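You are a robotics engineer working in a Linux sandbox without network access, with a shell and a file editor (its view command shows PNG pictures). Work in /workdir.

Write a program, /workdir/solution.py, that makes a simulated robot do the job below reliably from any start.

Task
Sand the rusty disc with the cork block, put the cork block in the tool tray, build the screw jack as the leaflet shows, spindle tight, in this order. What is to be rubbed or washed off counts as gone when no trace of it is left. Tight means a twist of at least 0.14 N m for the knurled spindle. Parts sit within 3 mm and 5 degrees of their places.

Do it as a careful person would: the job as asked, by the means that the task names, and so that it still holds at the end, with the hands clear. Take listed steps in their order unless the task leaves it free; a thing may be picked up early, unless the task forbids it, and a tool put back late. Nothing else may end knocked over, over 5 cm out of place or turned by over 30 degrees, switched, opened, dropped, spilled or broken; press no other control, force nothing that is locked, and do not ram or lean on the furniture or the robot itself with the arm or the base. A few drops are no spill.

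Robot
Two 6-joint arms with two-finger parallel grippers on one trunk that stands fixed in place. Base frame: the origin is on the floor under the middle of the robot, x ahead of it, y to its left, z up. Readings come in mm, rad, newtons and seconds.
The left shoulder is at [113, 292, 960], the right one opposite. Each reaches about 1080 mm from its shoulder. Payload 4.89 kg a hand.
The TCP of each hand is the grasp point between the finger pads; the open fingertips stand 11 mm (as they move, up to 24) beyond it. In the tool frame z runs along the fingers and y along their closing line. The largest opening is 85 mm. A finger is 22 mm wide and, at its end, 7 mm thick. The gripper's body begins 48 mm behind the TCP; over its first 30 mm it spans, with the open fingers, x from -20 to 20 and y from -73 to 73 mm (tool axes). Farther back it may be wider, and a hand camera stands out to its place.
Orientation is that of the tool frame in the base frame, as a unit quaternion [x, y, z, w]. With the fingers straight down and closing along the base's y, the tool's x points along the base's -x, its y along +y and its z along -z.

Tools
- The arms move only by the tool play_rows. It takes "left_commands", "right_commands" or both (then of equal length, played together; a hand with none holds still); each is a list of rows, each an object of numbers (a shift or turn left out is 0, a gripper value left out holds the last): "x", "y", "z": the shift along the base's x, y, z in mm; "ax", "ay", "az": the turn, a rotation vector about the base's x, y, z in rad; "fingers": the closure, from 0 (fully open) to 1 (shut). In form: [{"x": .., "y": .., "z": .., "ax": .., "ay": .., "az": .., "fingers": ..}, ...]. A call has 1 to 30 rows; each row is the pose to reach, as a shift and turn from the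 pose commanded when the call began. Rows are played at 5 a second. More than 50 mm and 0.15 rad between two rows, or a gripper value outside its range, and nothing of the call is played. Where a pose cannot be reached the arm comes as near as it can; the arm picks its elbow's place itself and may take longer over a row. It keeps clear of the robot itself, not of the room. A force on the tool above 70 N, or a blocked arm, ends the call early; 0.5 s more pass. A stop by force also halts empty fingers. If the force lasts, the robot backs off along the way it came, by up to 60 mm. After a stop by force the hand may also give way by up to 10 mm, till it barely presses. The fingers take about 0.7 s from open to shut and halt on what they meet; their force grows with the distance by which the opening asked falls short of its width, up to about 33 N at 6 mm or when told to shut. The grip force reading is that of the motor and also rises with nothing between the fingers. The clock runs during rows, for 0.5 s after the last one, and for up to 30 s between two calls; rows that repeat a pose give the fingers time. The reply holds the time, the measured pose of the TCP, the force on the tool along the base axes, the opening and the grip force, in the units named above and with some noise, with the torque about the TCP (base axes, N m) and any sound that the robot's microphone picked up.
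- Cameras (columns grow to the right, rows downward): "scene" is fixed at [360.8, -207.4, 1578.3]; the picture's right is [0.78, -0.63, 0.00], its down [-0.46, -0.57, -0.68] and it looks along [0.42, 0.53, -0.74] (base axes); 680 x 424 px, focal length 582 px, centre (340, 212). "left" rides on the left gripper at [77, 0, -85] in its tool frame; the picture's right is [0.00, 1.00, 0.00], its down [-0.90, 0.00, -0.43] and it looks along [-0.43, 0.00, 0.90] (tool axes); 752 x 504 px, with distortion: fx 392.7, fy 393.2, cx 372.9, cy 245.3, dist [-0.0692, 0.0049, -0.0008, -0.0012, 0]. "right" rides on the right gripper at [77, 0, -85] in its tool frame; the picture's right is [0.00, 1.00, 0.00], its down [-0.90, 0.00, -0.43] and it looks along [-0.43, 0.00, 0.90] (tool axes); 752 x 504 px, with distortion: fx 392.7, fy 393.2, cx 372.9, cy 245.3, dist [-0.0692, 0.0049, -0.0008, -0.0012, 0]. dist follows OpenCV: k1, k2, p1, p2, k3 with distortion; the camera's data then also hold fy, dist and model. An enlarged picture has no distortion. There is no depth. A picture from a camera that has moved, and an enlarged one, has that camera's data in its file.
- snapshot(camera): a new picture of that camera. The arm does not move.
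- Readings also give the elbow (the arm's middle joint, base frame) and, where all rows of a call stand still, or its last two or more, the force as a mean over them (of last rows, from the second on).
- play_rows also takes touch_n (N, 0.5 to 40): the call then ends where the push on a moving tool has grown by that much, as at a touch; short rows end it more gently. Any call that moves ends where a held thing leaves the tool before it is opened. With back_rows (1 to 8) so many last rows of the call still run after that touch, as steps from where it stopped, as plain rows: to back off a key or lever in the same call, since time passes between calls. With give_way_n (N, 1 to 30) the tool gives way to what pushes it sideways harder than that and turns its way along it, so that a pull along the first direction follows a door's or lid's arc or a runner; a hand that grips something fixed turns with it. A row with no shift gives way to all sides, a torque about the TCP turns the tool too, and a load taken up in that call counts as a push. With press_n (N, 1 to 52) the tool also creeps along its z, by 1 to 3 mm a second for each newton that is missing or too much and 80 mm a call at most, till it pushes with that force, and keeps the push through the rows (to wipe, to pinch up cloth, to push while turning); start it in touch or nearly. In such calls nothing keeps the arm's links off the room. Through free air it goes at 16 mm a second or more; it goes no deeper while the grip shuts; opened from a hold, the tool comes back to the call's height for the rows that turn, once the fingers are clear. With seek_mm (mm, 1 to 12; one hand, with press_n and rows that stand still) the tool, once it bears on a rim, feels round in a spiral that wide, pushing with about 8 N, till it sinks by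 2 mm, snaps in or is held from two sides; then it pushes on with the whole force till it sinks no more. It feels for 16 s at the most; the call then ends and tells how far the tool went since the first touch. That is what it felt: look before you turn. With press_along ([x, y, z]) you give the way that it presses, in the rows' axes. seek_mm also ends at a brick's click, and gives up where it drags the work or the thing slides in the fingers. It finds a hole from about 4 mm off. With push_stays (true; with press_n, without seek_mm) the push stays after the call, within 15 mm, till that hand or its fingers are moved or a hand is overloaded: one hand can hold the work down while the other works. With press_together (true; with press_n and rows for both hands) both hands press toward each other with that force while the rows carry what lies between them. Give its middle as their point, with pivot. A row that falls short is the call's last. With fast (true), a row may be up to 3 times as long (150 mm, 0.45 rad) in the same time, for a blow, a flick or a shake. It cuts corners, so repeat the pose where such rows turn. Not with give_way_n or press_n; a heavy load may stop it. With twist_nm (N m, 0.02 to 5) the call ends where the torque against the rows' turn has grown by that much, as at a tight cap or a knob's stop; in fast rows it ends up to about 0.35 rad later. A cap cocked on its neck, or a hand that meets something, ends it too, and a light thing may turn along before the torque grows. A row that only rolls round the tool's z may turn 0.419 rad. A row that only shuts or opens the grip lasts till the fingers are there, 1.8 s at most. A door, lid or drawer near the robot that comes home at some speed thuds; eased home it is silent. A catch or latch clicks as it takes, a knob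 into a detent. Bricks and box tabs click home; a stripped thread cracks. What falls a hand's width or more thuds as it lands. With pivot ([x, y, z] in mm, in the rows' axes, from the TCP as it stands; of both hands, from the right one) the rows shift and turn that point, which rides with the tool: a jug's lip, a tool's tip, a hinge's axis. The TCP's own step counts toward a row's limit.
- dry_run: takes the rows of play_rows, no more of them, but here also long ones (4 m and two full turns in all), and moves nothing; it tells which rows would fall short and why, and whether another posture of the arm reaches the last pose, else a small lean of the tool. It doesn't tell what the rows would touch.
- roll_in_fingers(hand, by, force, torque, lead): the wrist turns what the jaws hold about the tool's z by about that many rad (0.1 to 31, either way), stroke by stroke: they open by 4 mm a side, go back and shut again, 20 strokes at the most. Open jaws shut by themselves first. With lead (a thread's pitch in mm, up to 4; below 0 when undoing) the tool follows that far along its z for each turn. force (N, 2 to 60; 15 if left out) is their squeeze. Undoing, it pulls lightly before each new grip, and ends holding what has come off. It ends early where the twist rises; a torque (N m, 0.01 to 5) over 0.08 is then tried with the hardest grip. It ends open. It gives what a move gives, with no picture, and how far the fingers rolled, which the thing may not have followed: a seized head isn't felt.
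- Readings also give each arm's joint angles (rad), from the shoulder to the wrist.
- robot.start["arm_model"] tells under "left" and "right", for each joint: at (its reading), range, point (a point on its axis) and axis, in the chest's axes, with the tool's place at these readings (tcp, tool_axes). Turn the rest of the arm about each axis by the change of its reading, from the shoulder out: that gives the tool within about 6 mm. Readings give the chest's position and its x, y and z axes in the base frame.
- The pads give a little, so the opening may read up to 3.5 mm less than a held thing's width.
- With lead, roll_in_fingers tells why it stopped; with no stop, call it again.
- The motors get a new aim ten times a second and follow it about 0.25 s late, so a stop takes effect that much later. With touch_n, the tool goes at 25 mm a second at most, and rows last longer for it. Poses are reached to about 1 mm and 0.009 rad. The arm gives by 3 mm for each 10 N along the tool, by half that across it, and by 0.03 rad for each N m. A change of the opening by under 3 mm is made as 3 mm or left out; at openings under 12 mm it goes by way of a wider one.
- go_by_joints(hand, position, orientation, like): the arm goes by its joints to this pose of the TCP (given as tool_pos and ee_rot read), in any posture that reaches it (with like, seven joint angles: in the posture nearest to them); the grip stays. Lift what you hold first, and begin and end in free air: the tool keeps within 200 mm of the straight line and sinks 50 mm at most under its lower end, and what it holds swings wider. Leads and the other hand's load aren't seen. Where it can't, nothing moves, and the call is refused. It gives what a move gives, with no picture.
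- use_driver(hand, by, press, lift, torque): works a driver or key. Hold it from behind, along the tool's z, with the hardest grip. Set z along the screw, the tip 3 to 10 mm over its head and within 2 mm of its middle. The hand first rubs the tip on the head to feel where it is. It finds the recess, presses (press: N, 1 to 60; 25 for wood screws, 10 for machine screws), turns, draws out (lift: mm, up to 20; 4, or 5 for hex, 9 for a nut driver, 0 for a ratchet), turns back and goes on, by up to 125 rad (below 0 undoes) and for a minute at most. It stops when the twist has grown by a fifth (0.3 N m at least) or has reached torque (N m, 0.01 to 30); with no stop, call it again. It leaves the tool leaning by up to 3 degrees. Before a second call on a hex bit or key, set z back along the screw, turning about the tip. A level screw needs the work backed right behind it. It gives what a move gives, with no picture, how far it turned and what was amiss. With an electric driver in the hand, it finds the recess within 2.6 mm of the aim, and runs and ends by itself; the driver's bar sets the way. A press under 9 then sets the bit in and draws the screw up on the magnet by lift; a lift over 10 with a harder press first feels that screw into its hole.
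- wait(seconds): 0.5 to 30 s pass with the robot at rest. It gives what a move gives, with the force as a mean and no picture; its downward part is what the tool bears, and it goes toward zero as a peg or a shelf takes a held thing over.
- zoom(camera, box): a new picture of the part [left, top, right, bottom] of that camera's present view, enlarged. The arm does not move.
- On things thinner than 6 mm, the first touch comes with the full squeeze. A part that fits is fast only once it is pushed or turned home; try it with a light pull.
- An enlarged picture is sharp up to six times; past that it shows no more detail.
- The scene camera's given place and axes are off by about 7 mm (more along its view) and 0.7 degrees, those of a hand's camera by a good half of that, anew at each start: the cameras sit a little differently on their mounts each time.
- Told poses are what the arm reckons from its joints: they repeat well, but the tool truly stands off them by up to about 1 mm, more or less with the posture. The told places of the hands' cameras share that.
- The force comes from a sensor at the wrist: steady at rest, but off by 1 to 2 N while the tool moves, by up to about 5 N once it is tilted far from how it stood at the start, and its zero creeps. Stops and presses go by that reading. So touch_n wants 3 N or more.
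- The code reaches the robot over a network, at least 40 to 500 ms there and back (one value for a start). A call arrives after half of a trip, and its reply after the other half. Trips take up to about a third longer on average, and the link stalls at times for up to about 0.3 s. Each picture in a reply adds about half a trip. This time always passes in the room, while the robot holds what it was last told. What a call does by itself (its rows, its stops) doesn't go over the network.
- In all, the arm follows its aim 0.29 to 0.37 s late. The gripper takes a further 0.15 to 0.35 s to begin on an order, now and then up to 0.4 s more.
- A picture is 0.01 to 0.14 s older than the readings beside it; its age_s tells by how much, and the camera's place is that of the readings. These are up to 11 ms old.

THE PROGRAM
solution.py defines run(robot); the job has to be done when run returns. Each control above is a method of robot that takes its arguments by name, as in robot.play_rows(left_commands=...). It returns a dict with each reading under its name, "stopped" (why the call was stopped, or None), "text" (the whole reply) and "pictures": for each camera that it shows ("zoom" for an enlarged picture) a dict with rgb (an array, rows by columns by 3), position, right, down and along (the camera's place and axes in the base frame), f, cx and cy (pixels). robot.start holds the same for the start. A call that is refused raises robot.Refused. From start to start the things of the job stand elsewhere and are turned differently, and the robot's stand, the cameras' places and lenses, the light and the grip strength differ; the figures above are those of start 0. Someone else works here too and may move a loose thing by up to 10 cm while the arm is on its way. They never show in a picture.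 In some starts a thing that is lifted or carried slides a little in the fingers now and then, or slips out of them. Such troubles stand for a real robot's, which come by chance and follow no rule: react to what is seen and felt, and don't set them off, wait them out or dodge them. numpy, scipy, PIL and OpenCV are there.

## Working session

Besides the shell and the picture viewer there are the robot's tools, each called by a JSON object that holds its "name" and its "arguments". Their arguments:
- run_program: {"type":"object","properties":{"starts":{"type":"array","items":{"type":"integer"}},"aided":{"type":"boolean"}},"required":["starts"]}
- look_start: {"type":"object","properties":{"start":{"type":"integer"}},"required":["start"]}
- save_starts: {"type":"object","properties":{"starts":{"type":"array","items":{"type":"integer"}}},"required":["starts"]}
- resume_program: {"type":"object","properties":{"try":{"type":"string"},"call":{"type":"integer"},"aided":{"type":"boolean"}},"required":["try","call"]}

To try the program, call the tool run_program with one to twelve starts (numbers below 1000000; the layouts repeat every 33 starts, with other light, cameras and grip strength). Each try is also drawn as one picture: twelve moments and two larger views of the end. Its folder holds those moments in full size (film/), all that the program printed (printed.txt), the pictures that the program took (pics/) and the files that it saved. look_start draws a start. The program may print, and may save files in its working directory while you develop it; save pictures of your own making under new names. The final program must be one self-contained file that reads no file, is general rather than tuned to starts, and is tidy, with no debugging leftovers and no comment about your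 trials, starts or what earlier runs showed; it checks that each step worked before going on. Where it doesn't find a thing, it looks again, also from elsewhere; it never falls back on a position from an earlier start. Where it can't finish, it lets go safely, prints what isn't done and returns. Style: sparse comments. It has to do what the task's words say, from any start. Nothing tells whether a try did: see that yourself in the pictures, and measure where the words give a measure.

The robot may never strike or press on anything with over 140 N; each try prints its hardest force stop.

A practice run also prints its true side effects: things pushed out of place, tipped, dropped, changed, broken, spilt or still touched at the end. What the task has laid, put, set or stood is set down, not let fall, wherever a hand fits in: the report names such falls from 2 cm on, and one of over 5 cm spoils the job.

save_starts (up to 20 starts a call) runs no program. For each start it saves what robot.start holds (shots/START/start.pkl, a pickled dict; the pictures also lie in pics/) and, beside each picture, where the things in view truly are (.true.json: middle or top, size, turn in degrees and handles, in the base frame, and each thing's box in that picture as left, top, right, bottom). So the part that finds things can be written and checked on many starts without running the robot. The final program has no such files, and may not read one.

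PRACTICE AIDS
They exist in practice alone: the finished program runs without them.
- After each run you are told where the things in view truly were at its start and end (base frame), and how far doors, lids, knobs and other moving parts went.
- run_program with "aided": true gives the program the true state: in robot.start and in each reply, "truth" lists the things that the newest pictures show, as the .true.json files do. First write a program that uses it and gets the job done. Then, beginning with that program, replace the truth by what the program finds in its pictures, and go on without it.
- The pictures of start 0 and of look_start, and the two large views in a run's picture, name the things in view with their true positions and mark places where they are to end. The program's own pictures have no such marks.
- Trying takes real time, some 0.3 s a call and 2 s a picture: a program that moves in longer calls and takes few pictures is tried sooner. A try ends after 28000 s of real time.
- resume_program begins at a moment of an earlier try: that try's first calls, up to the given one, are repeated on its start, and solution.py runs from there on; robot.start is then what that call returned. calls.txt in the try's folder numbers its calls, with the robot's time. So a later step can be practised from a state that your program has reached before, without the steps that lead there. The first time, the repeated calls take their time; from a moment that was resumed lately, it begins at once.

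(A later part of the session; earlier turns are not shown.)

```bash
cd /workdir && ls dev/src && wc -l dev/src/*.py dev/log.py && cat dev/mk.sh && cat dev/src/a_kin.py dev/src/b_shapes.py
```

```text
a_kin.py
b_shapes.py
c_arm.py
d_view.py
e_fit.py
f_plan.py
g_scene.py
h_job.py
   96 dev/src/a_kin.py
  193 dev/src/b_shapes.py
  113 dev/src/c_arm.py
  149 dev/src/d_view.py
  138 dev/src/e_fit.py
  141 dev/src/f_plan.py
  221 dev/src/g_scene.py
  334 dev/src/h_job.py
   51 dev/log.py
 1436 total
#!/bin/bash
cd /workdir; cat dev/src/*.py dev/log.py $1 > solution.py; python3 -c "import ast;ast.parse(open('solution.py').read())"
from functools import cached_property, lru_cache
from itertools import combinations, islice, product

import cv2
import numpy as np
from scipy.optimize import least_squares
from scipy.spatial.transform import Rotation

UP = np.array([0.0, 0.0, 1.0])
DOWN = np.diag([-1.0, 1.0, -1.0])


def unit(v):
    return v / np.linalg.norm(v, axis=-1, keepdims=True)


def turn(vector):
    return Rotation.from_rotvec(np.array(vector, float)).as_matrix()


def turn_z(angle):
    return turn(UP * angle)


def turn_between(a, b):
    return Rotation.from_matrix(b @ a.T).as_rotvec()


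def heading(v):
    return np.arctan2(v[1], v[0])


def level(angle):
    return np.array([np.cos(angle), np.sin(angle), 0.0])


def wrap(angle):
    return (angle + np.pi) % (2 * np.pi) - np.pi


class Kinematics:
    """Closed-form kinematics of one arm, for the posture in which it starts."""

    def __init__(self, model, chest):
        points = np.array(model["point"])[[0, 1, 3, 4, 5, 6]] + chest
        across = np.array(model["axis"][1])
        self.base = points[0]
        self.offset = (points[4] - points[0]) @ across
        self.side = np.sign(self.offset)
        flat = points - np.outer(points @ across, across)
        _, self.upper, self.fore, _, _ = np.linalg.norm(np.diff(flat, axis=0), axis=1)
        wrist_axis = np.array(model["axis"][5])
        self.wrist = abs((points[5] - points[4]) @ wrist_axis)
        self.tool = np.linalg.norm(np.cross(model["tcp"] + chest - points[4], wrist_axis))
        self.limits = np.array(model["range"])[[0, 1, 3, 4, 5, 6]]

    def joints(self, position, axes, spare=0.0):
        """Joint angles for a tool pose, or None where it is out of reach."""
        along = axes[:, 2]
        centre = position - self.tool * along - self.base
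        radius = np.hypot(*centre[:2])
        if radius < 250:
            return None
        swing = heading(centre) - np.arcsin(self.offset / radius)
        ahead, across = level(swing), level(swing + np.pi / 2)
        link = unit(np.cross(along, across))
        out, up = (centre - self.wrist * link) @ ahead, (centre - self.wrist * link)[2]
        bend = (out ** 2 + up ** 2 - self.upper ** 2 - self.fore ** 2) / (2 * self.upper * self.fore)
        if abs(bend) > 1:
            return None
        elbow = np.arccos(bend)
        shoulder = np.arctan2(out, up) - np.arctan2(self.fore * np.sin(elbow), self.upper + self.fore * bend)
        pitch = shoulder + elbow + wrap(np.pi / 2 - np.arctan2(link @ ahead, link[2]))
        roll = np.arctan2(link @ axes[:, 1], -link @ axes[:, 0])
        q = np.array([self.side * swing, shoulder, elbow, pitch,
                      np.arccos(self.side * across @ along), self.side * roll])
        inside = (q >= self.limits[:, 0] + spare) & (q <= self.limits[:, 1] - spare)
        return q if inside.all() else None

    def chain(self, q):
        """Elbow, forearm end, the two wrist centres, and the tool's position and axes."""
        swing = self.side * q[0]
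        ahead, across = level(swing), level(swing + np.pi / 2)
        upper, fore, link = (np.sin(a) * ahead + np.cos(a) * UP
                             for a in (q[1], q[1] + q[2], q[1] + q[2] - q[3] + np.pi / 2))
        elbow = self.base + self.upper * upper
        forearm_end = elbow + self.fore * fore
        first = forearm_end + self.offset * across
        second = first + self.wrist * link
        along = self.side * np.cos(q[4]) * across + np.sin(q[4]) * np.cross(across, link)
        x = turn(along * self.side * q[5]) @ -link
        return (elbow, forearm_end, first, second, second + self.tool * along,
                np.column_stack([x, np.cross(along, x), along]))

    def pose(self, q):
        return self.chain(q)[4:]


def circle(radius, z, x=0.0, y=0.0):
    angles = np.linspace(0, 2 * np.pi, int(np.clip(2.4 * radius, 10, 56)), endpoint=False)
    cos, sin = np.cos(angles), np.sin(angles)
    return np.column_stack([x + radius * cos, y + radius * sin, z + 0 * cos, -sin, cos, 0 * cos])


def segment(a, b, pitch=4.0):
    a, b = np.array(a, float), np.array(b, float)
    count = max(2, int(np.linalg.norm(b - a) / pitch))
    points = np.linspace(a, b, 2 * count + 1)[1::2]
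    return np.hstack([points, np.tile(unit(b - a), (count, 1))])


def rectangle(half_x, half_y, z, corner=2.0):
    x, y = half_x - corner, half_y - corner
    return np.vstack([[*segment([-x, s * half_y, z], [x, s * half_y, z]),
                       *segment([s * half_x, -y, z], [s * half_x, y, z])] for s in (-1, 1)])


def corners(half_x, half_y):
    return [(a * half_x, b * half_y) for a in (-1, 1) for b in (-1, 1)]


def spots(radii, z):
    return np.vstack([circle(radius, z)[:, :3] for radius in radii])


def lattice(half_x, half_y, pitch):
    x, y = np.meshgrid(np.arange(-half_x, half_x + 0.1, pitch), np.arange(-half_y, half_y + 0.1, pitch))
    return np.column_stack([x.ravel(), y.ravel(), 0 * x.ravel()])


def patch(half_x, half_y, z):
    return np.array([[x, y, z] for x in np.linspace(-half_x, half_x, 7) for y in np.linspace(-half_y, half_y, 5)])


class Shape:
    """A thing's solids, the edges that show in pictures and sample points of its colour, in its own frame.

    Boxes are (x, y, z0, z1, half_x, half_y) and drums (x, y, z0, z1, radius); flanks are the drums
    (z0, z1, radius) about the z axis whose outlines show. Faces are (colour, points) that count where
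    they are seen; twin is a turn that leaves the outline much the same.
    """

    def __init__(self, boxes=(), drums=(), edges=(), flanks=(), colour=None, skin=None, faces=(), twin=None):
        solids = [(*box, 0.0) for box in boxes] + [(*drum[:4], 0.0, 0.0, drum[4]) for drum in drums]
        x, y, z0, z1, half_x, half_y, self.radii = np.array(solids, float).T
        self.centres = np.column_stack([x, y, (z0 + z1) / 2])
        self.halves = np.column_stack([half_x, half_y, (z1 - z0) / 2])
        self.extent = np.max(np.linalg.norm(abs(self.centres) + self.halves, axis=1) + self.radii)
        self.edges = np.vstack([np.zeros((0, 6)), *edges])
        self.flanks, self.colour, self.skin, self.faces, self.twin = flanks, colour, skin, faces, twin

    def distance(self, points):
        d = abs(points[:, None] - self.centres) - self.halves
        flat = np.hypot(np.maximum(d[..., 0], 0), np.maximum(d[..., 1], 0))
        flat += np.minimum(np.maximum(d[..., 0], d[..., 1]), 0) - self.radii
        outside = np.hypot(np.maximum(flat, 0), np.maximum(d[..., 2], 0))
        return (outside + np.minimum(np.maximum(flat, d[..., 2]), 0)).min(axis=1)

    def halo(self, axes):
        """Offsets to level points just beside the shape when it is turned to these axes."""
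        points = lattice(self.extent + 8, self.extent + 8, self.extent / 12) + UP * (self.skin @ axes[2]).mean()
        gaps = np.min([self.distance((points + UP * z) @ axes) for z in (-20, -10, 0, 10)], axis=0)
        points = points[(gaps > 4) & (gaps < 10)]
        return points[::len(points) // 30 + 1]

    def outline(self, eye):
        lines = [self.edges]
        for z0, z1, radius in self.flanks:
            spread = np.arccos(min(radius / max(np.hypot(*eye[:2]), 1e-6), 1.0))
            if spread > 0.5:
                for foot in (radius * level(heading(eye) + s * spread) for s in (-1, 1)):
                    lines.append(segment(foot + z0 * UP, foot + z1 * UP, 2.0))
        return np.vstack(lines)


# The fixtures and the tray have their origin at table level; the spindle's z runs from thread to pin.
SHAPES = {
    "body": Shape(
        boxes=[(0, 0, 0, 5, 55, 55)],
        drums=[(0, 0, 5, 14, 40), (0, 0, 14, 18, 34), (0, 0, 18, 32, 28), (0, 0, 32, 47, 25), (0, 0, 47, 61, 22),
               (0, 0, 61, 76, 23), *[(x, y, 5, 10, 5.5) for x, y in corners(45, 45)]],
        edges=[circle(23, 76), circle(10.2, 75.6), circle(40, 14.2), circle(40, 6), rectangle(54.8, 54.8, 5.4),
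               *[circle(5.3, 10, x, y) for x, y in corners(45, 45)]],
        colour="red", skin=np.vstack([spots([14, 20], 76), spots([37], 16)])),
    "holder": Shape(
        boxes=[(0, 0, 0, 5, 45, 45)],
        drums=[(0, 0, 5, 20, 22), *[(x, y, 5, 24, 4.3) for x, y in corners(20.3, 20.3)],
               *[(x, y, 5, 10, 5.5) for x, y in corners(35, 35)]],
        edges=[rectangle(45, 45, 5.4), circle(24.7, 26.8), *[circle(5.3, 10, x, y) for x, y in corners(35, 35)]],
        colour="wood", skin=spots([8, 20], 27)),
    "rack": Shape(
        boxes=[(0, 0, 0, 28, 80, 30), (0, 0, 0, 3, 15, 51)],
        drums=[(-40, 0, 28, 39, 5), (0, 42, 3, 6, 4.5), (0, -42, 3, 6, 4.5)],
        edges=[rectangle(80, 30, 27.6), rectangle(80, 30, 0.5), circle(11.6, 28, 55), circle(5.1, 38.7, -40)],
        colour="wood", skin=patch(74, 25, 28), twin=turn_z(np.pi)),
    "tray": Shape(
        boxes=[(0, 0, 0, 4, 62.5, 47.5), *[(s * 61, 0, 0, 14, 1.5, 47.5) for s in (-1, 1)],
               *[(0, s * 46, 0, 14, 62.5, 1.5) for s in (-1, 1)]],
        edges=[rectangle(62.4, 47.4, 13.6, 12), rectangle(59.8, 44.8, 13.6, 12)],
        colour="yellow", skin=patch(54, 39, 5)),
    "block": Shape(
        boxes=[(0, 0, -16, 16, 40, 24)],
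        edges=[rectangle(39.6, 23.4, 14.6, 3), rectangle(39.8, 23.9, -15.5, 3),
               *[segment([x, y, -12], [x, y, 12]) for x, y in corners(39.3, 23.3)]],
        colour="brown", skin=np.vstack([patch(35, 19, 11)[::2], patch(35, 19, -11)[1::2]]),
        faces=[("wood", patch(35, 19, 16)), ("brick", patch(35, 19, -16))], twin=turn([np.pi, 0, 0])),
    "disc": Shape(
        drums=[(0, 0, -3.5, 3.5, 25)], edges=[circle(24.7, 3.3)],
        colour="metal", skin=spots([6, 13, 21], 3.5)),
    "ring": Shape(
        drums=[(0, 0, -5.5, 5.5, 16)], flanks=[(-4.5, 4.5, 16)],
        edges=[circle(15.8, 4.8), circle(15.8, -4.8), circle(6.7, 5), circle(6.7, -5)],
        colour="yellow", skin=spots([9.5, 13], 5.5)),
    "saddle": Shape(
        drums=[(0, 0, 3.5, 14, 29), (0, 0, -14, 3.5, 14)], flanks=[(4, 13, 29), (-14, 3, 14)],
        edges=[circle(29, 13.6), circle(25.9, 13.6), circle(29, 4), circle(14, -14)],
        colour="red", skin=spots([8, 17, 26], 14)),
    "spindle": Shape(
        drums=[(0, 0, -8, 8, 20), (0, 0, -31, -8, 10), (0, 0, 8, 36, 6)],
        flanks=[(-8, 8, 19.8), (-30, -9, 9.8), (9, 34, 6)],
        edges=[circle(19.8, -8), circle(19.8, 8), circle(9.5, -30.8), circle(4.8, 36)],
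        colour="steel", skin=np.vstack([spots([15], -4)[::4], spots([15], 4)[2::4], spots([6], -16)[::3],
                                        spots([6], -26)[::3], np.outer(range(12, 34, 3), UP)])),
}

# Room to leave free around the job, in a frame at the foot of the jack with x toward the leaflet:
# the table, the wall, the furniture beyond the table's right end and the bench to the left.
ROOM = Shape(boxes=[(0, 0, -200, 0, 2000, 2000), (780, 0, 0, 2000, 500, 2000),
                    (200, -865, 0, 230, 390, 500), (200, -895, 0, 200, 440, 500), (300, -950, 0, 700, 280, 480),
                    (-700, 820, 0, 90, 490, 500), (-390, 450, 0, 190, 130, 200)])

# The leaflet leans back from its lower edge; its x runs up the sheet.
LEAFLET = Shape(boxes=[(153, 0, -200, 5, 158, 220)])
LEAFLET_AXES = turn([0, 0.53 - np.pi / 2, 0])


class Thing:
    def __init__(self, name, position, axes, shape=None):
        self.name, self.position, self.axes = name, np.array(position, float), axes
        self.shape = shape or SHAPES[name]

    def at(self, position=None, axes=None):
        return Thing(self.name, self.position if position is None else position,
                     self.axes if axes is None else axes, self.shape)

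    def place(self, points):
        return self.position + np.asarray(points, float) @ self.axes.T

    def local(self, points):
        return (points - self.position) @ self.axes

    def distance(self, points):
        return self.shape.distance(self.local(points))

    @property
    def axis(self):
        return self.axes[:, 2]


def fingertip(gap):
    """How far the fingertips stand beyond the TCP."""
    return np.sqrt(57 ** 2 - (gap / 2 - 6.3) ** 2) - 33


@lru_cache
def hand_spheres(gap):
    """The hand as spheres (x, y, z, radius) in the tool frame."""
    tip, half = fingertip(gap), gap / 2
    finger = [(x, half + y, tip - 0.5, 0.5) for x in (-10, 0, 10) for y in (0.5, 6.5)]
    finger += [(x, half + 3.5, tip - z, 3.5) for x in (-7.5, 0, 7.5) for z in np.arange(4, 38, 6)]
    finger += [(x, half + 9, tip - z, 4) for x in (-4, 4) for z in np.arange(10, 42, 6)]
    for x in (-1, 1):
        finger += [(8 * x, half + y, tip - z, 9) for y, z in ((8, 47), (17, 50), (26, 53))]
        finger += list(np.linspace((12 * x, half + 6, tip - 48, 9), (12 * x, 13, -80, 9), 5))
        finger += list(np.linspace((7 * x, half + 26, tip - 53, 10), (7 * x, 61, -82, 10), 5))
    finger += [(0, 10, -70, 22), (0, 22, -85, 23), (-40, 8, -98, 20), (-40, 8, -110, 20)]
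    rest = [(31 * np.cos(a), 31 * np.sin(a), -106, 11) for a in np.arange(0, 6.2, 0.52)]
    rest += [(81, 0, -101, 25), (55, 0, -114, 12), (0, 0, -135, 44), (0, 0, -170, 48), (0, 0, -205, 50)]
    return np.vstack([finger, np.array(finger) * [1, -1, 1, 1], rest])


def clearance(spheres, things):
    least = np.inf
    for thing in things:
        near = spheres[np.linalg.norm(spheres[:, :3] - thing.position, axis=1)
                       < thing.shape.extent + spheres[:, 3] + 30]
        if len(near):
            least = min(least, (thing.distance(near[:, :3]) - near[:, 3]).min())
    return min(least, 30.0)
```

```bash
cd /workdir && cat dev/src/c_arm.py dev/src/d_view.py
```

```text
CAMERA = np.array([77.0, 0.0, -85.0])
CAMERA_TILT = 0.445
CAMERA_AXES = turn([0, -CAMERA_TILT, 0]) @ turn_z(np.pi / 2)
OPEN = 85.0
JOINTS = [0, 1, 3, 4, 5, 6]


class Trouble(Exception):
    """A step did not work and may be tried again."""


class Misheld(Trouble):
    """The thing in the hand has to be set down and taken anew."""


def tool_axes(yaw, lean=0.0, toward=0.0):
    """Fingers down with the camera looking along yaw, then tipped so that they point toward a heading."""
    return turn(-lean * level(toward + np.pi / 2)) @ turn_z(yaw) @ DOWN


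class Arm:
    def __init__(self, robot, hand):
        self.robot, self.hand = robot, hand
        self.kinematics = Kinematics(robot.start["arm_model"][hand], np.array(robot.start["chest position"]))
        self.note(robot.start)

    def note(self, reply):
        self.position = np.array(reply[self.hand + "_tool_pos"])
        self.axes = Rotation.from_quat(reply[self.hand + "_ee_rot"]).as_matrix()
        self.q = np.array(reply[self.hand + "_joint angles"])[JOINTS]
        self.gap = reply[self.hand + "_finger_gap"]
        self.force = np.array(reply[self.hand + "_contact_force"])
        return reply

    def play(self, poses, gap=None, **options):
        rows = []
        for position, axes in poses:
            values = [*(position - self.position), *turn_between(self.axes, axes)]
            rows.append(dict(zip(("x", "y", "z", "ax", "ay", "az"), map(float, values))))
            if gap is not None:
                rows[-1]["fingers"] = float(np.clip(1 - gap / OPEN, 0, 1))
        return self.note(self.robot.play_rows(**{self.hand + "_commands": rows}, **options))["stopped"]

    def line(self, position, axes=None, step=30.0, rest=0, **options):
        axes = self.axes if axes is None else axes
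        shift, rotation = position - self.position, turn_between(self.axes, axes)
        count = min(int(max(np.linalg.norm(shift) / step, np.linalg.norm(rotation) / 0.1)) + 1, 30 - rest)
        parts = np.r_[np.arange(1, count + 1) / count, np.ones(rest)]
        return self.play([(self.position + t * shift, turn(t * rotation) @ self.axes) for t in parts], **options)

    def settle(self, position, axes):
        for _ in range(3):
            if np.linalg.norm(position - self.position) < 0.2 and np.linalg.norm(turn_between(self.axes, axes)) < 0.003:
                break
            self.line(position, axes, step=10, rest=1)

    def grip(self, gap):
        self.play([(self.position, self.axes)] * 4, gap)

    def viewpoint(self, target, distance, spin, slant, row, things, load=None):
        """Joint angles from which the camera looks at a target, about as far turned and slanted as asked."""
        outward, options = heading(target - self.kinematics.base), []
        for yaw, lean, off_row in product(np.radians(range(-165, 166, 30)), np.radians(range(-15, 46, 15)), (0, 0.1)):
            axes = tool_axes(outward + yaw, lean, outward)
            sight = axes @ CAMERA_AXES @ [0, np.sin(row - off_row), np.cos(row - off_row)]
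            q = self.kinematics.joints(target - distance * sight - axes @ CAMERA, axes, 0.1)
            if q is not None:
                cost = abs(np.arccos(-sight[2]) - slant) + off_row + 0.05 * abs(q - self.q).max()
                options.append((cost + (0 if spin is None else abs(yaw - spin)), q))
        for _, q in sorted(options, key=lambda option: option[0]):
            if clearance(self.spheres(q, self.gap, load), things) > 20:
                return q
        return None

    def follow(self, path, gap=None):
        """Goes along a finely sampled path of joint angles."""
        fine = [self.kinematics.pose(q) for q in path]
        poses, last = [], (self.position, self.axes)
        for pose, ahead in zip(fine, fine[1:]):
            if np.linalg.norm(ahead[0] - last[0]) > 42 or np.linalg.norm(turn_between(last[1], ahead[1])) > 0.135:
                poses.append(pose)
                last = pose
        poses += [fine[-1]] * 2
        for part in np.array_split(np.arange(len(poses)), (len(poses) - 1) // 22 + 1):
            stopped = self.play([poses[i] for i in part], gap)
            if stopped:
                return stopped

    def spheres(self, q, gap, load=None):
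        """The arm as spheres in the base frame; load is a held thing, placed in the tool frame."""
        elbow, forearm_end, first, second, position, axes = self.kinematics.chain(q)
        hand = hand_spheres(round(gap))
        if load is not None:
            hand = np.vstack([hand, np.pad(load.place(load.shape.edges[:, :3]), ((0, 0), (0, 1)))])
        links = [(*p, 70) for p in (*np.linspace(elbow, forearm_end, 7), first, second)]
        return np.vstack([np.column_stack([position + hand[:, :3] @ axes.T, hand[:, 3]]), links])

    def route(self, goal, things, gap, load=None):
        """The lowest arc of joint angles to the goal that keeps clear of things, or None."""
        ends = [clearance(self.spheres(q, gap, load), things) for q in (self.q, goal)]
        for rise in (0.0, 0.04, 0.08, 0.13, 0.2, 0.3):
            lift = np.array([0, -rise, 0, -rise, 0, 0])
            marks = np.array([self.q, self.q + lift, goal + lift, goal])
            lengths = abs(np.diff(marks, axis=0)) @ [900, 900, 600, 340, 240, 100] + 1e-6
            along = np.r_[0, np.cumsum(lengths)]
            stations = np.linspace(0, along[-1], int(along[-1] / 3) + 2)
            path = np.column_stack([np.interp(stations, along, joint) for joint in marks.T])
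            wanted = np.minimum(np.minimum(ends[0] - 1 + stations / 8, ends[1] - 1 + stations[::-1] / 8), 14)
            if all(clearance(self.spheres(q, gap, load), things) >= need for q, need in zip(path[::4], wanted[::4])):
                return path
        return None


# Colour classes as ranges of log(red / green) and log(green / blue).
COLOURS = {"red": ((0.5, 9), (-0.3, 0.4)), "yellow": ((0.0, 0.45), (0.56, 9)), "wood": ((0.12, 0.5), (0.13, 0.56)),
           "brick": ((0.38, 0.7), (0.03, 0.28)), "brown": ((0.12, 0.7), (0.1, 0.56)),
           "steel": ((-0.16, 0.2), (-0.16, 0.2)), "metal": ((-0.16, 0.5), (-0.16, 0.56))}


def sample(image, pixels):
    flat = np.resize(pixels.astype(np.float32), (pixels.size // 2048 + 1, 1024, 2))
    values = cv2.remap(image, flat, None, cv2.INTER_LINEAR).reshape(-1, *image.shape[2:])
    return values[:pixels.size // 2].reshape(*pixels.shape[:-1], *image.shape[2:])


def vivid(tones):
    return tones + 3 * (tones - tones.mean(axis=-1, keepdims=True))


class View:
    """A picture with its camera. With a gap it is a hand camera's, and the fingers are masked."""

    def __init__(self, picture, gap=None, mount=np.zeros(6)):
        self.picture, self.gap = picture, gap
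        self.rgb = np.asarray(picture["rgb"], np.uint8)
        self.tone = np.log(cv2.GaussianBlur(self.rgb.astype(np.float32), (0, 0), 0.8) + 15)
        self.focal = np.array([picture["f"], picture.get("fy", picture["f"])])
        self.centre = np.array([picture["cx"], picture["cy"]])
        self.lens = np.array(picture.get("dist", np.zeros(5)), float)
        frame = Rotation.from_matrix(np.transpose([picture[k] for k in ("right", "down", "along")])).as_matrix()
        self.eye, self.frame = picture["position"] + frame @ mount[:3], frame @ turn(mount[3:] / 500)
        self.free = np.pad(np.ones(np.subtract(self.rgb.shape[:2], 8), np.float32), 4)
        if gap is not None:
            spheres = hand_spheres(round(gap))
            spheres = spheres[spheres[:, 2] > -56]
            points = ((spheres[:, :3] - CAMERA) @ CAMERA_AXES - mount[:3]) @ turn(mount[3:] / 500)
            for pixel, radius in zip(self.pixels(points), (spheres[:, 3] + 1.5) * self.focal[0] / points[:, 2]):
                cv2.circle(self.free, pixel.astype(int).tolist(), int(radius), 0, -1)

    def hide(self, thing):
        hull = cv2.convexHull(self.project(thing.place(thing.shape.edges[:, :3])).astype(np.int32))
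        cv2.fillConvexPoly(self.free, hull, 0)
        cv2.polylines(self.free, [hull], True, 0, 30)

    def pixels(self, points):
        flat = np.clip(points[..., :2] / np.maximum(points[..., 2:], 1), -1.6, 1.6)
        square = (flat ** 2).sum(axis=-1, keepdims=True)
        k1, k2, p1, p2, k3 = self.lens
        scale = 1 + square * (k1 + square * (k2 + square * k3)) + 2 * flat @ [[p2], [p1]]
        return (flat * scale + square * [p2, p1]) * self.focal + self.centre

    def project(self, points):
        return self.pixels((points - self.eye) @ self.frame)

    def bearings(self, pixels):
        flat = cv2.undistortPoints(((pixels - self.centre) / self.focal)[:, None], np.eye(3), self.lens)[:, 0]
        return unit(np.column_stack([flat, np.ones(len(flat))]))

    def sees(self, points, things=()):
        seen = sample(self.free, self.project(points)) > 0.9
        steps = np.r_[np.arange(1.2, 10, 1.1), np.arange(11, 40, 2.5), np.arange(41, 130, 5)]
        for thing in things:
            rays = unit(self.eye - points)
            near = seen & (np.linalg.norm(np.cross(thing.position - points, rays), axis=1) < thing.shape.extent)
            probes = points[near, None] + rays[near, None] * steps[:, None]
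            seen[near] = thing.distance(probes.reshape(-1, 3)).reshape(-1, len(steps)).min(axis=1) > -0.45
        return seen

    def support(self, points, tangents, rough=False):
        """How well the picture's edges run along these short lines, from -1 to 1."""
        pixels = self.project(points)
        x, y = np.moveaxis(self.project(points + 0.3 * tangents) - pixels, -1, 0)
        grain = sample(self.rough_grain if rough else self.grain, pixels)
        return (grain[..., 0] * (x * x - y * y) + grain[..., 1] * 2 * x * y) / (x * x + y * y + 1e-9)

    def edge_offsets(self, pixels, normals, reach):
        """The signed distances to the likeliest edge along each normal, and their weights."""
        offsets = np.arange(-round(reach) - 1, round(reach) + 1.1, 0.5)
        profile = vivid(np.exp(0.6 * sample(self.tone, pixels[:, None] + offsets[:, None] * normals[:, None])))
        slope = np.linalg.norm(profile[:, 2:] - profile[:, :-2], axis=2)
        before, middle, after = slope[:, :-2], slope[:, 1:-1], slope[:, 2:]
        merit = ((middle >= before) & (middle > after)) * middle / (middle + 1.0) / (1 + (offsets[2:-2] / reach) ** 2 * 2)
        best = np.arange(len(pixels)), merit.argmax(axis=1)
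        fine = 0.25 * (before - after)[best] / np.minimum((before + after - 2 * middle)[best], -1e-6)
        weights = (merit[best] > 0) * middle[best] ** 2 / (middle[best] ** 2 + 0.5 ** 2)
        return offsets[2:-2][best[1]] + np.clip(fine, -0.25, 0.25), weights

    @cached_property
    def chroma(self):
        return -np.diff(self.tone, axis=2)

    @cached_property
    def colours(self):
        return {name: np.all([(low < self.chroma[..., i]) & (self.chroma[..., i] < high)
                              for i, (low, high) in enumerate(ranges)], axis=0).astype(np.float32)
                for name, ranges in COLOURS.items()}

    @cached_property
    def grain(self):
        """The direction of the edges as a doubled angle, scaled by how clear they are."""
        dx, dy = (cv2.Sobel(vivid(self.tone), cv2.CV_32F, *order, scale=1 / 8) for order in ((1, 0), (0, 1)))
        xx, yy, xy = (cv2.GaussianBlur(p.mean(axis=2), (0, 0), 1.0) for p in (dx * dx, dy * dy, dx * dy))
        return np.dstack([yy - xx, -2 * xy]) * (self.free / (xx + yy + 0.02 ** 2))[..., None]

    @cached_property
    def rough_grain(self):
        return cv2.GaussianBlur(self.grain, (0, 0), 1.6)

    def salience(self, colour, size):
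        """Where a colour shows; grey metal shows as a patch under this size that is warmer than the table."""
        if colour not in ("steel", "metal"):
            return self.colours[colour]
        warmth = cv2.GaussianBlur(self.chroma.sum(axis=2), (0, 0), 1.0)
        excess = cv2.morphologyEx(warmth, cv2.MORPH_TOPHAT, np.ones((size, size), np.uint8))
        return self.colours[colour] * np.clip((excess - 0.03) / 0.15, 0, 1)

    @cached_property
    def features(self):
        grey = cv2.cvtColor(self.rgb, cv2.COLOR_RGB2GRAY)
        mask = cv2.erode(self.free, np.ones((15, 15))).astype(np.uint8)
        points, descriptors = cv2.SIFT_create(1500, contrastThreshold=0.015).detectAndCompute(grey, mask)
        return self.bearings(np.array([p.pt for p in points]) - 0.25), descriptors


def calibrate(views):
    """The hand camera's true seat on its mount, from features that several views share."""
    matches = []
    for (i, one), (j, other) in combinations(enumerate(views), 2):
        for best, second in cv2.BFMatcher().knnMatch(one.features[1], other.features[1], k=2):
            if best.distance < 0.75 * second.distance:
                matches.append((i, j, *one.features[0][best.queryIdx], *other.features[0][best.trainIdx]))
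    matches = np.array(matches)

    def misses(mount, rows):
        eyes = np.array([view.eye + view.frame @ mount[:3] for view in views])
        frames = np.array([view.frame for view in views]) @ turn(mount[3:] / 500)
        i, j = rows[:, :2].astype(int).T
        a, b = np.einsum("nij,nj->ni", frames[i], rows[:, 2:5]), np.einsum("nij,nj->ni", frames[j], rows[:, 5:])
        between, normal = eyes[j] - eyes[i], np.cross(a, b)
        sine = np.linalg.norm(normal, axis=1) + 1e-9
        depths = np.array([(np.cross(between, ray) * normal).sum(axis=1) for ray in (a, b)]) / sine ** 2
        error = (between * normal).sum(axis=1) / sine / (np.hypot(*depths) + 1e-9) * views[0].focal[0]
        return error, (depths.min(axis=0) > 100) & (depths.max(axis=0) < 1500) & (sine > 0.08)

    mount = np.zeros(6)
    for limit in (25, 8, 3, 1.5):
        error, sound = misses(mount, matches)
        good = matches[sound & (abs(error) < limit)]
        mount = least_squares(lambda m: np.r_[misses(m, good)[0], m / 10], mount, loss="cauchy", f_scale=limit / 4).x
    return mount
```

```bash
cd /workdir && cat dev/src/e_fit.py dev/src/f_plan.py
```

```text
def visible_outline(view, thing, others):
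    lines = thing.shape.outline(thing.local(view.eye))
    points, tangents = thing.place(lines[:, :3]), lines[:, 3:] @ thing.axes.T
    seen = view.sees(points, [thing, *others])
    return points[seen], tangents[seen]


def fit(thing, views, others=(), spread=(5, 5, 2, 0.1, 0.1, 0.3), frame=np.eye(3), reach=4.0):
    """Moves a thing's outline onto the edges in the views.

    Spread tells how far off it may be, as shifts and turns along the axes of frame.
    """
    first, change, stiffness = thing, np.zeros(6), np.diag(np.array(spread, float) ** -2)
    for share in (1, 1, 1, 0.7, 0.5, 0.35, 0.25, 0.2, 0.15):
        normal_matrix, pull = stiffness.copy(), -stiffness @ change
        for view in views:
            points, tangents = visible_outline(view, thing, others)
            if len(points) < 6:
                continue
            pixels = view.project(points)
            normals = unit(view.project(points + 0.1 * tangents) - pixels + 1e-9) @ [[0, 1], [-1, 0]]
            window = max(2.0, share * reach * view.focal[0] / np.linalg.norm(thing.position - view.eye))
            offsets, weights = view.edge_offsets(pixels, normals, window)
            weights *= 0.4 / (1 + (offsets / (0.35 * window)) ** 2)
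            shifts = ((view.project(points[:, None] + 0.1 * frame.T) - pixels[:, None]) * normals[:, None]).sum(2) * 10
            slopes = np.hstack([shifts, np.cross((points - thing.position) @ frame, shifts)])
            normal_matrix += slopes.T @ (slopes * weights[:, None])
            pull += slopes.T @ (weights * offsets)
        change += np.linalg.solve(normal_matrix, pull)
        thing = first.at(first.position + frame @ change[:3], turn(frame @ change[3:]) @ first.axes)
    return thing


def likeness(thing, views, others=()):
    """How well the views bear a thing out, by its edges and its colour, from about 0 to 1."""
    edges, colours = [], []
    for view in views:
        edges += list(view.support(*visible_outline(view, thing, others)))
        for colour, points in [(thing.shape.colour, thing.shape.skin), *thing.shape.faces]:
            cover = others if points is thing.shape.skin else [thing, *others]
            points = thing.place(points)
            colours += list(sample(view.colours[colour], view.project(points[view.sees(points, cover)])))
    enough = 0.25 * len(thing.shape.edges)
    return np.sum(edges) / max(len(edges), enough) * (np.mean(colours) if colours else 1.0)


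def seen_mean(views, images, points, least):
    """For each row of points, the mean of the views' images where these show them."""
    total = weight = 0
    for view, image in zip(views, images):
        pixels = view.project(points)
        free = sample(view.free, pixels)
        total, weight = total + (sample(image, pixels) * free).mean(axis=1), weight + free.mean(axis=1)
    return total / np.maximum(weight, least)


def scan(name, views, stances, others=(), tries=5, **options):
    """The likeness and fitted pose of the best match; stances are pairs of (positions, list of axes)."""
    shape, groups = SHAPES[name], []
    stances = [(positions, turns) for positions, turns in stances if len(positions)]
    height = stances[0][0][:, 2].mean() if stances else 0.0
    maps = [view.salience(shape.colour, int(1.2 * shape.extent * view.focal[0] / max(abs(view.eye[2] - height), 100)))
            for view in views]

    def contrast(positions, inside, outside):
        return (seen_mean(views, maps, positions[:, None] + inside, (len(views) + 1) / 2)
                - 0.8 * seen_mean(views, maps, positions[:, None] + outside, 0.05))

    core, rim = spots([10, max(shape.extent / 4, 12)], 0)[::5], spots([shape.extent + 4], 0)[::4]
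    for positions, turns in stances:
        positions = positions[np.argsort(-contrast(positions, core, rim))[:800]]
        for axes in turns:
            scores = contrast(positions, shape.skin[::len(shape.skin) // 30 + 1] @ axes.T, shape.halo(axes))
            for _ in range(3):
                near = np.linalg.norm(positions - positions[scores.argmax()], axis=1) < 0.6 * shape.extent
                best = np.argsort(-np.where(near, scores, -9))[:30]
                groups.append((scores[best], positions[best], axes))
                scores[near] = -9
    poses = []
    for scores, positions, axes in sorted(groups, key=lambda group: -group[0][0])[:70]:
        total = count = 0
        for view in views:
            lines = shape.outline((view.eye - positions[0]) @ axes)
            points = positions[:, None] + lines[:, :3] @ axes.T
            total += view.support(points, lines[:, 3:] @ axes.T, rough=True).sum(axis=1)
            count += sample(view.free, view.project(points)).sum(axis=1)
        poses += zip(scores + 1.5 * total / np.maximum(count, 20), positions, [axes] * len(scores))
    results, tried = [(0.0, None)], []
    for _, position, axes in sorted(poses, key=lambda pose: -pose[0]):
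        if all(np.linalg.norm(position - p) > 8 or np.linalg.norm(turn_between(axes, a)) > 0.3 for p, a in tried):
            tried.append((position, axes))
            thing = fit(Thing(name, position, axes), views, others, **options)
            results.append((likeness(thing, views, others), thing))
            if len(tried) == tries:
                break
    score, thing = max(results, key=lambda result: result[0])
    if thing and shape.twin is not None:
        twin = fit(thing.at(axes=thing.axes @ shape.twin), views, others, **options)
        score, thing = max((score, thing), (likeness(twin, views, others), twin), key=lambda result: result[0])
    return score, thing


def find_leaflet(views, body):
    """The leaflet's pose behind the jack, where the lower part of its outline parts light from dark."""
    inside, outside = (np.array([(inset, y, 0) for y in range(-200, 201, 16)]
                                + [(x, s * (214 - inset), 0) for s in (-1, 1) for x in range(10, 120, 12)])
                       for inset in (4, -4))
    places, light, options = body.place(lattice(48, 120, 4) + [75, 0, 0]), [view.tone[..., 0] for view in views], []
    for angle in np.arange(-0.16, 0.17, 0.02):
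        axes = body.axes @ turn_z(angle) @ LEAFLET_AXES
        scores = (seen_mean(views, light, places[:, None] + inside @ axes.T, 0.05)
                  - seen_mean(views, light, places[:, None] + outside @ axes.T, 0.05))
        options.append((scores.max(), Thing("leaflet", places[scores.argmax()], axes, LEAFLET)))
    return max(options, key=lambda option: option[0])


def lying(angle, rise=0.0):
    """Axes whose z points along a heading, raised above the level by an angle."""
    return turn_z(angle) @ turn([0, np.pi / 2 - rise, 0])


def spins(count, sweep=2 * np.pi, axes=np.eye(3)):
    return [turn_z(angle) @ axes for angle in np.linspace(0, sweep, count, endpoint=False)]


# The ways a thing can rest, the usual one first: the height of its origin and its possible axes.
RESTS = {
    "holder": [(0, spins(12, np.pi / 2))],
    "rack": [(0, spins(72))],
    "tray": [(0, spins(30, np.pi))],
    "block": [(16, spins(24, np.pi)), (24, spins(18, np.pi, turn([np.pi / 2, 0, 0]))), (40, spins(12, np.pi, lying(0)))],
    "disc": [(3.5, spins(1))],
    "ring": [(5.5, spins(1)), (16, spins(12, np.pi, lying(0)))],
    "saddle": [(14, spins(1)), (14, [DOWN]), (19.7, spins(18, axes=lying(0, 0.71))), (29, spins(18, axes=lying(0)))],
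    "spindle": [(20, [axes for rise in (0, 0.43, -0.45) for axes in spins(30, axes=lying(0, rise))]), (31, spins(1))],
}


class Hold:
    """A way to hold a thing: the tool's axes in the thing's frame, and how far the fingertips pass a site on it."""

    def __init__(self, name, cost, site, axes, width, bite=0.0):
        tcp = site + axes[:, 2] * (bite - fingertip(width))
        self.cost, self.width, self.load = cost, width, Thing(name, -tcp @ axes, axes.T)


def leaning(lean, roll=0.0):
    return turn([0, lean, 0]) @ DOWN @ turn_z(roll)


def top_holds(name, width, lowest, leans=(0, 0.2, 0.38, 0.55, 0.75), offsets=(0,), frame=np.eye(3)):
    """Holds from above, in a frame on the thing, whose lowest fingertip corner is at a given height."""
    for lean, side, offset in product(leans, (1, -1), offsets):
        axes = leaning(side * lean)
        corner = [offset + side * np.interp(lean, (0, 0.2, 0.55, 1.1), (11, 6, 3, -3)), 0, lowest]
        if lean or side > 0:
            yield Hold(name, 4 * lean + abs(offset) / 15, frame @ (corner + 11 * side * axes[:, 0]), frame @ axes, width)


def spindle_holds():
    for lean, roll in product((0.78, 0.6, 0.95, 1.13, 0.43), (0, np.pi)):
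        yield Hold("spindle", 2 * abs(lean - 0.8) + roll / 3, 0 * UP, leaning(-lean, roll), 40, 11)
    yield from top_holds("spindle", 40, -5)


def spindle_shifts():
    """Holds that only serve to move the lying spindle out of a tight spot."""
    for roll in (0, np.pi):
        yield Hold("spindle", 0, 0 * UP, leaning(-np.pi / 2, roll), 40, 11)
        yield Hold("spindle", 1, 21 * UP, leaning(-np.pi / 2, roll), 12, 8)
        yield Hold("spindle", 0.5, 0 * UP, leaning(-np.pi / 2, roll + np.pi / 2), 16, -11.5)
        yield Hold("spindle", 1, 2.5 * UP, leaning(-np.pi / 2, roll + np.pi / 2), 67, 8)


STEEP = (0.55, 0.75, 0.95, 1.15)
HOLDS = {
    "block": [*top_holds("block", 48, -5, offsets=(0, 12, -12, 24, -24))],
    "disc": [*top_holds("disc", 50, -1.5)],
    "ring": [*top_holds("ring", 32, -3)],
    "saddle": [*top_holds("saddle", 58, -3)],
    "spindle": [*spindle_holds()],
}
SHIFTS = {
    "block": [*top_holds("block", 48, -5, (0, 0.3, *STEEP)), *top_holds("block", 48, -5, STEEP, frame=DOWN),
              *top_holds("block", 32, -5, STEEP, frame=turn([np.pi / 2, 0, 0]))],
    "disc": HOLDS["disc"],
    "ring": HOLDS["ring"],
    "saddle": [*HOLDS["saddle"], *top_holds("saddle", 58, -12, STEEP, frame=DOWN)],
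    "spindle": [*spindle_shifts(), *top_holds("spindle", 40, -5)],
}

# How a thing may be left on the table: its height, axes and cost, and the holds that are to take it next.
LAYS = {
    "block": [(16, np.eye(3), 0, HOLDS["block"][:1]), (40, lying(0), 6, [*top_holds("block", 48, -5, [0.75])])],
    "disc": [(3.5, np.eye(3), 0, HOLDS["disc"][:1])],
    "ring": [(5.5, np.eye(3), 0, HOLDS["ring"][:1])],
    "saddle": [(14, np.eye(3), 0, HOLDS["saddle"][:1]), (25.8, lying(0, 0.37), 6, HOLDS["saddle"][-2:])],
    "spindle": [(20, lying(0), 0, HOLDS["spindle"][:1]), (31, np.eye(3), 8, SHIFTS["spindle"][8:9])],
}
STANDOFF = 70.0


def alike(thing):
    """The poses in which a thing looks the same."""
    turns = spins(2 if thing.name == "block" else 24)
    return [thing.at(axes=thing.axes @ spin) for spin in turns + (spins(24, axes=DOWN) if thing.name == "ring" else [])]


def hand_for(load, thing):
    axes = thing.axes @ load.axes.T
    return thing.position - axes @ load.position, axes


class Planner:
    """Weighs holds and goals by reach and room among things; snags are hand poses at which a grasp failed."""

    def __init__(self, arm, things, snags=()):
        self.arm, self.things, self.snags = arm, things, snags

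    def room(self, position, axes, gap, load=None, more=()):
        q = self.arm.kinematics.joints(position, axes, 0.06)
        return -np.inf if q is None else clearance(self.arm.spheres(q, gap, load), [*self.things, *more])

    def effort(self, position, axes, start):
        q = self.arm.kinematics.joints(position, axes, 0.06) if axes[2, 2] < -0.3 else None
        if q is None:
            return np.inf, None
        return 0.12 * abs(q - start).max() + 3 * max(0.6 - q[2], 0) + 2 * max(abs(q[4] - np.pi / 2) - 0.7, 0), q

    def ways_to_take(self, thing, hold):
        for pose in alike(thing):
            position, axes = hand_for(hold.load, pose)
            cost, q = self.effort(position, axes, self.arm.q)
            if q is None or self.room(position, axes, hold.width) < 0.8:
                continue
            cost += 3 * sum(np.linalg.norm(position - p) < 15 and abs(axes[:, 1] @ a[:, 1]) > 0.85 for p, a in self.snags)
            for slack in (16, 10, 6):
                gap = min(hold.width + slack, OPEN)
                way = [position - back * axes[:, 2] for back in (0, 12, 30, 50, STANDOFF)]
                if all(self.room(p, axes, gap, more=[thing]) > 0.8 for p in way):
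                    ease = min(self.room(position + up * UP, axes, gap) for up in (5, 25, 50))
                    if ease > 0.8:
                        yield cost + 3 * abs(axes[2, 1]) + (16 - slack) / 8 + max(6 - ease, 0) / 4, q, pose, gap
                        break

    def way_to_put(self, load, width, goals, start):
        """The cheapest goal that a held thing can be brought to, with its cost."""
        options = [(goal.cost + self.effort(*hand_for(load, goal.pose), start)[0], goal) for goal in goals]
        for cost, goal in sorted(options, key=lambda option: option[0]):
            if np.isinf(cost):
                break
            position, axes = hand_for(load, goal.pose)
            places = [position + 4 * UP + goal.pose.axes @ shift for shift in goal.sway]
            if all(self.room(p, axes, gap, None if goal.entry else load) > 2
                   for p in [*places, position + (goal.entry + 35) * UP] for gap in (width, width + 12)):
                return cost, goal
        return np.inf, None

    def choose(self, thing, holds, errands):
        """The best (hold, pose, opening) that serves one goal of each errand, or None."""
        best = (np.inf, None)
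        for hold in sorted(holds, key=lambda hold: hold.cost):
            if hold.cost > best[0]:
                break
            ways = list(self.ways_to_take(thing, hold))
            if ways:
                cost, q, pose, gap = min(ways, key=lambda way: way[0])
                cost += hold.cost + sum(self.way_to_put(hold.load, hold.width, goals, q)[0] for goals in errands)
                best = min(best, (cost, (hold, pose, gap)), key=lambda option: option[0])
        return best[1]


class Goal:
    """A pose to bring a thing to; entry is how deep it goes in or over, and sway where it has to move about."""

    def __init__(self, pose, entry=0.0, cost=0.0, sway=((0, 0, 0),)):
        self.pose, self.entry, self.cost, self.sway = pose, entry, cost, sway
```

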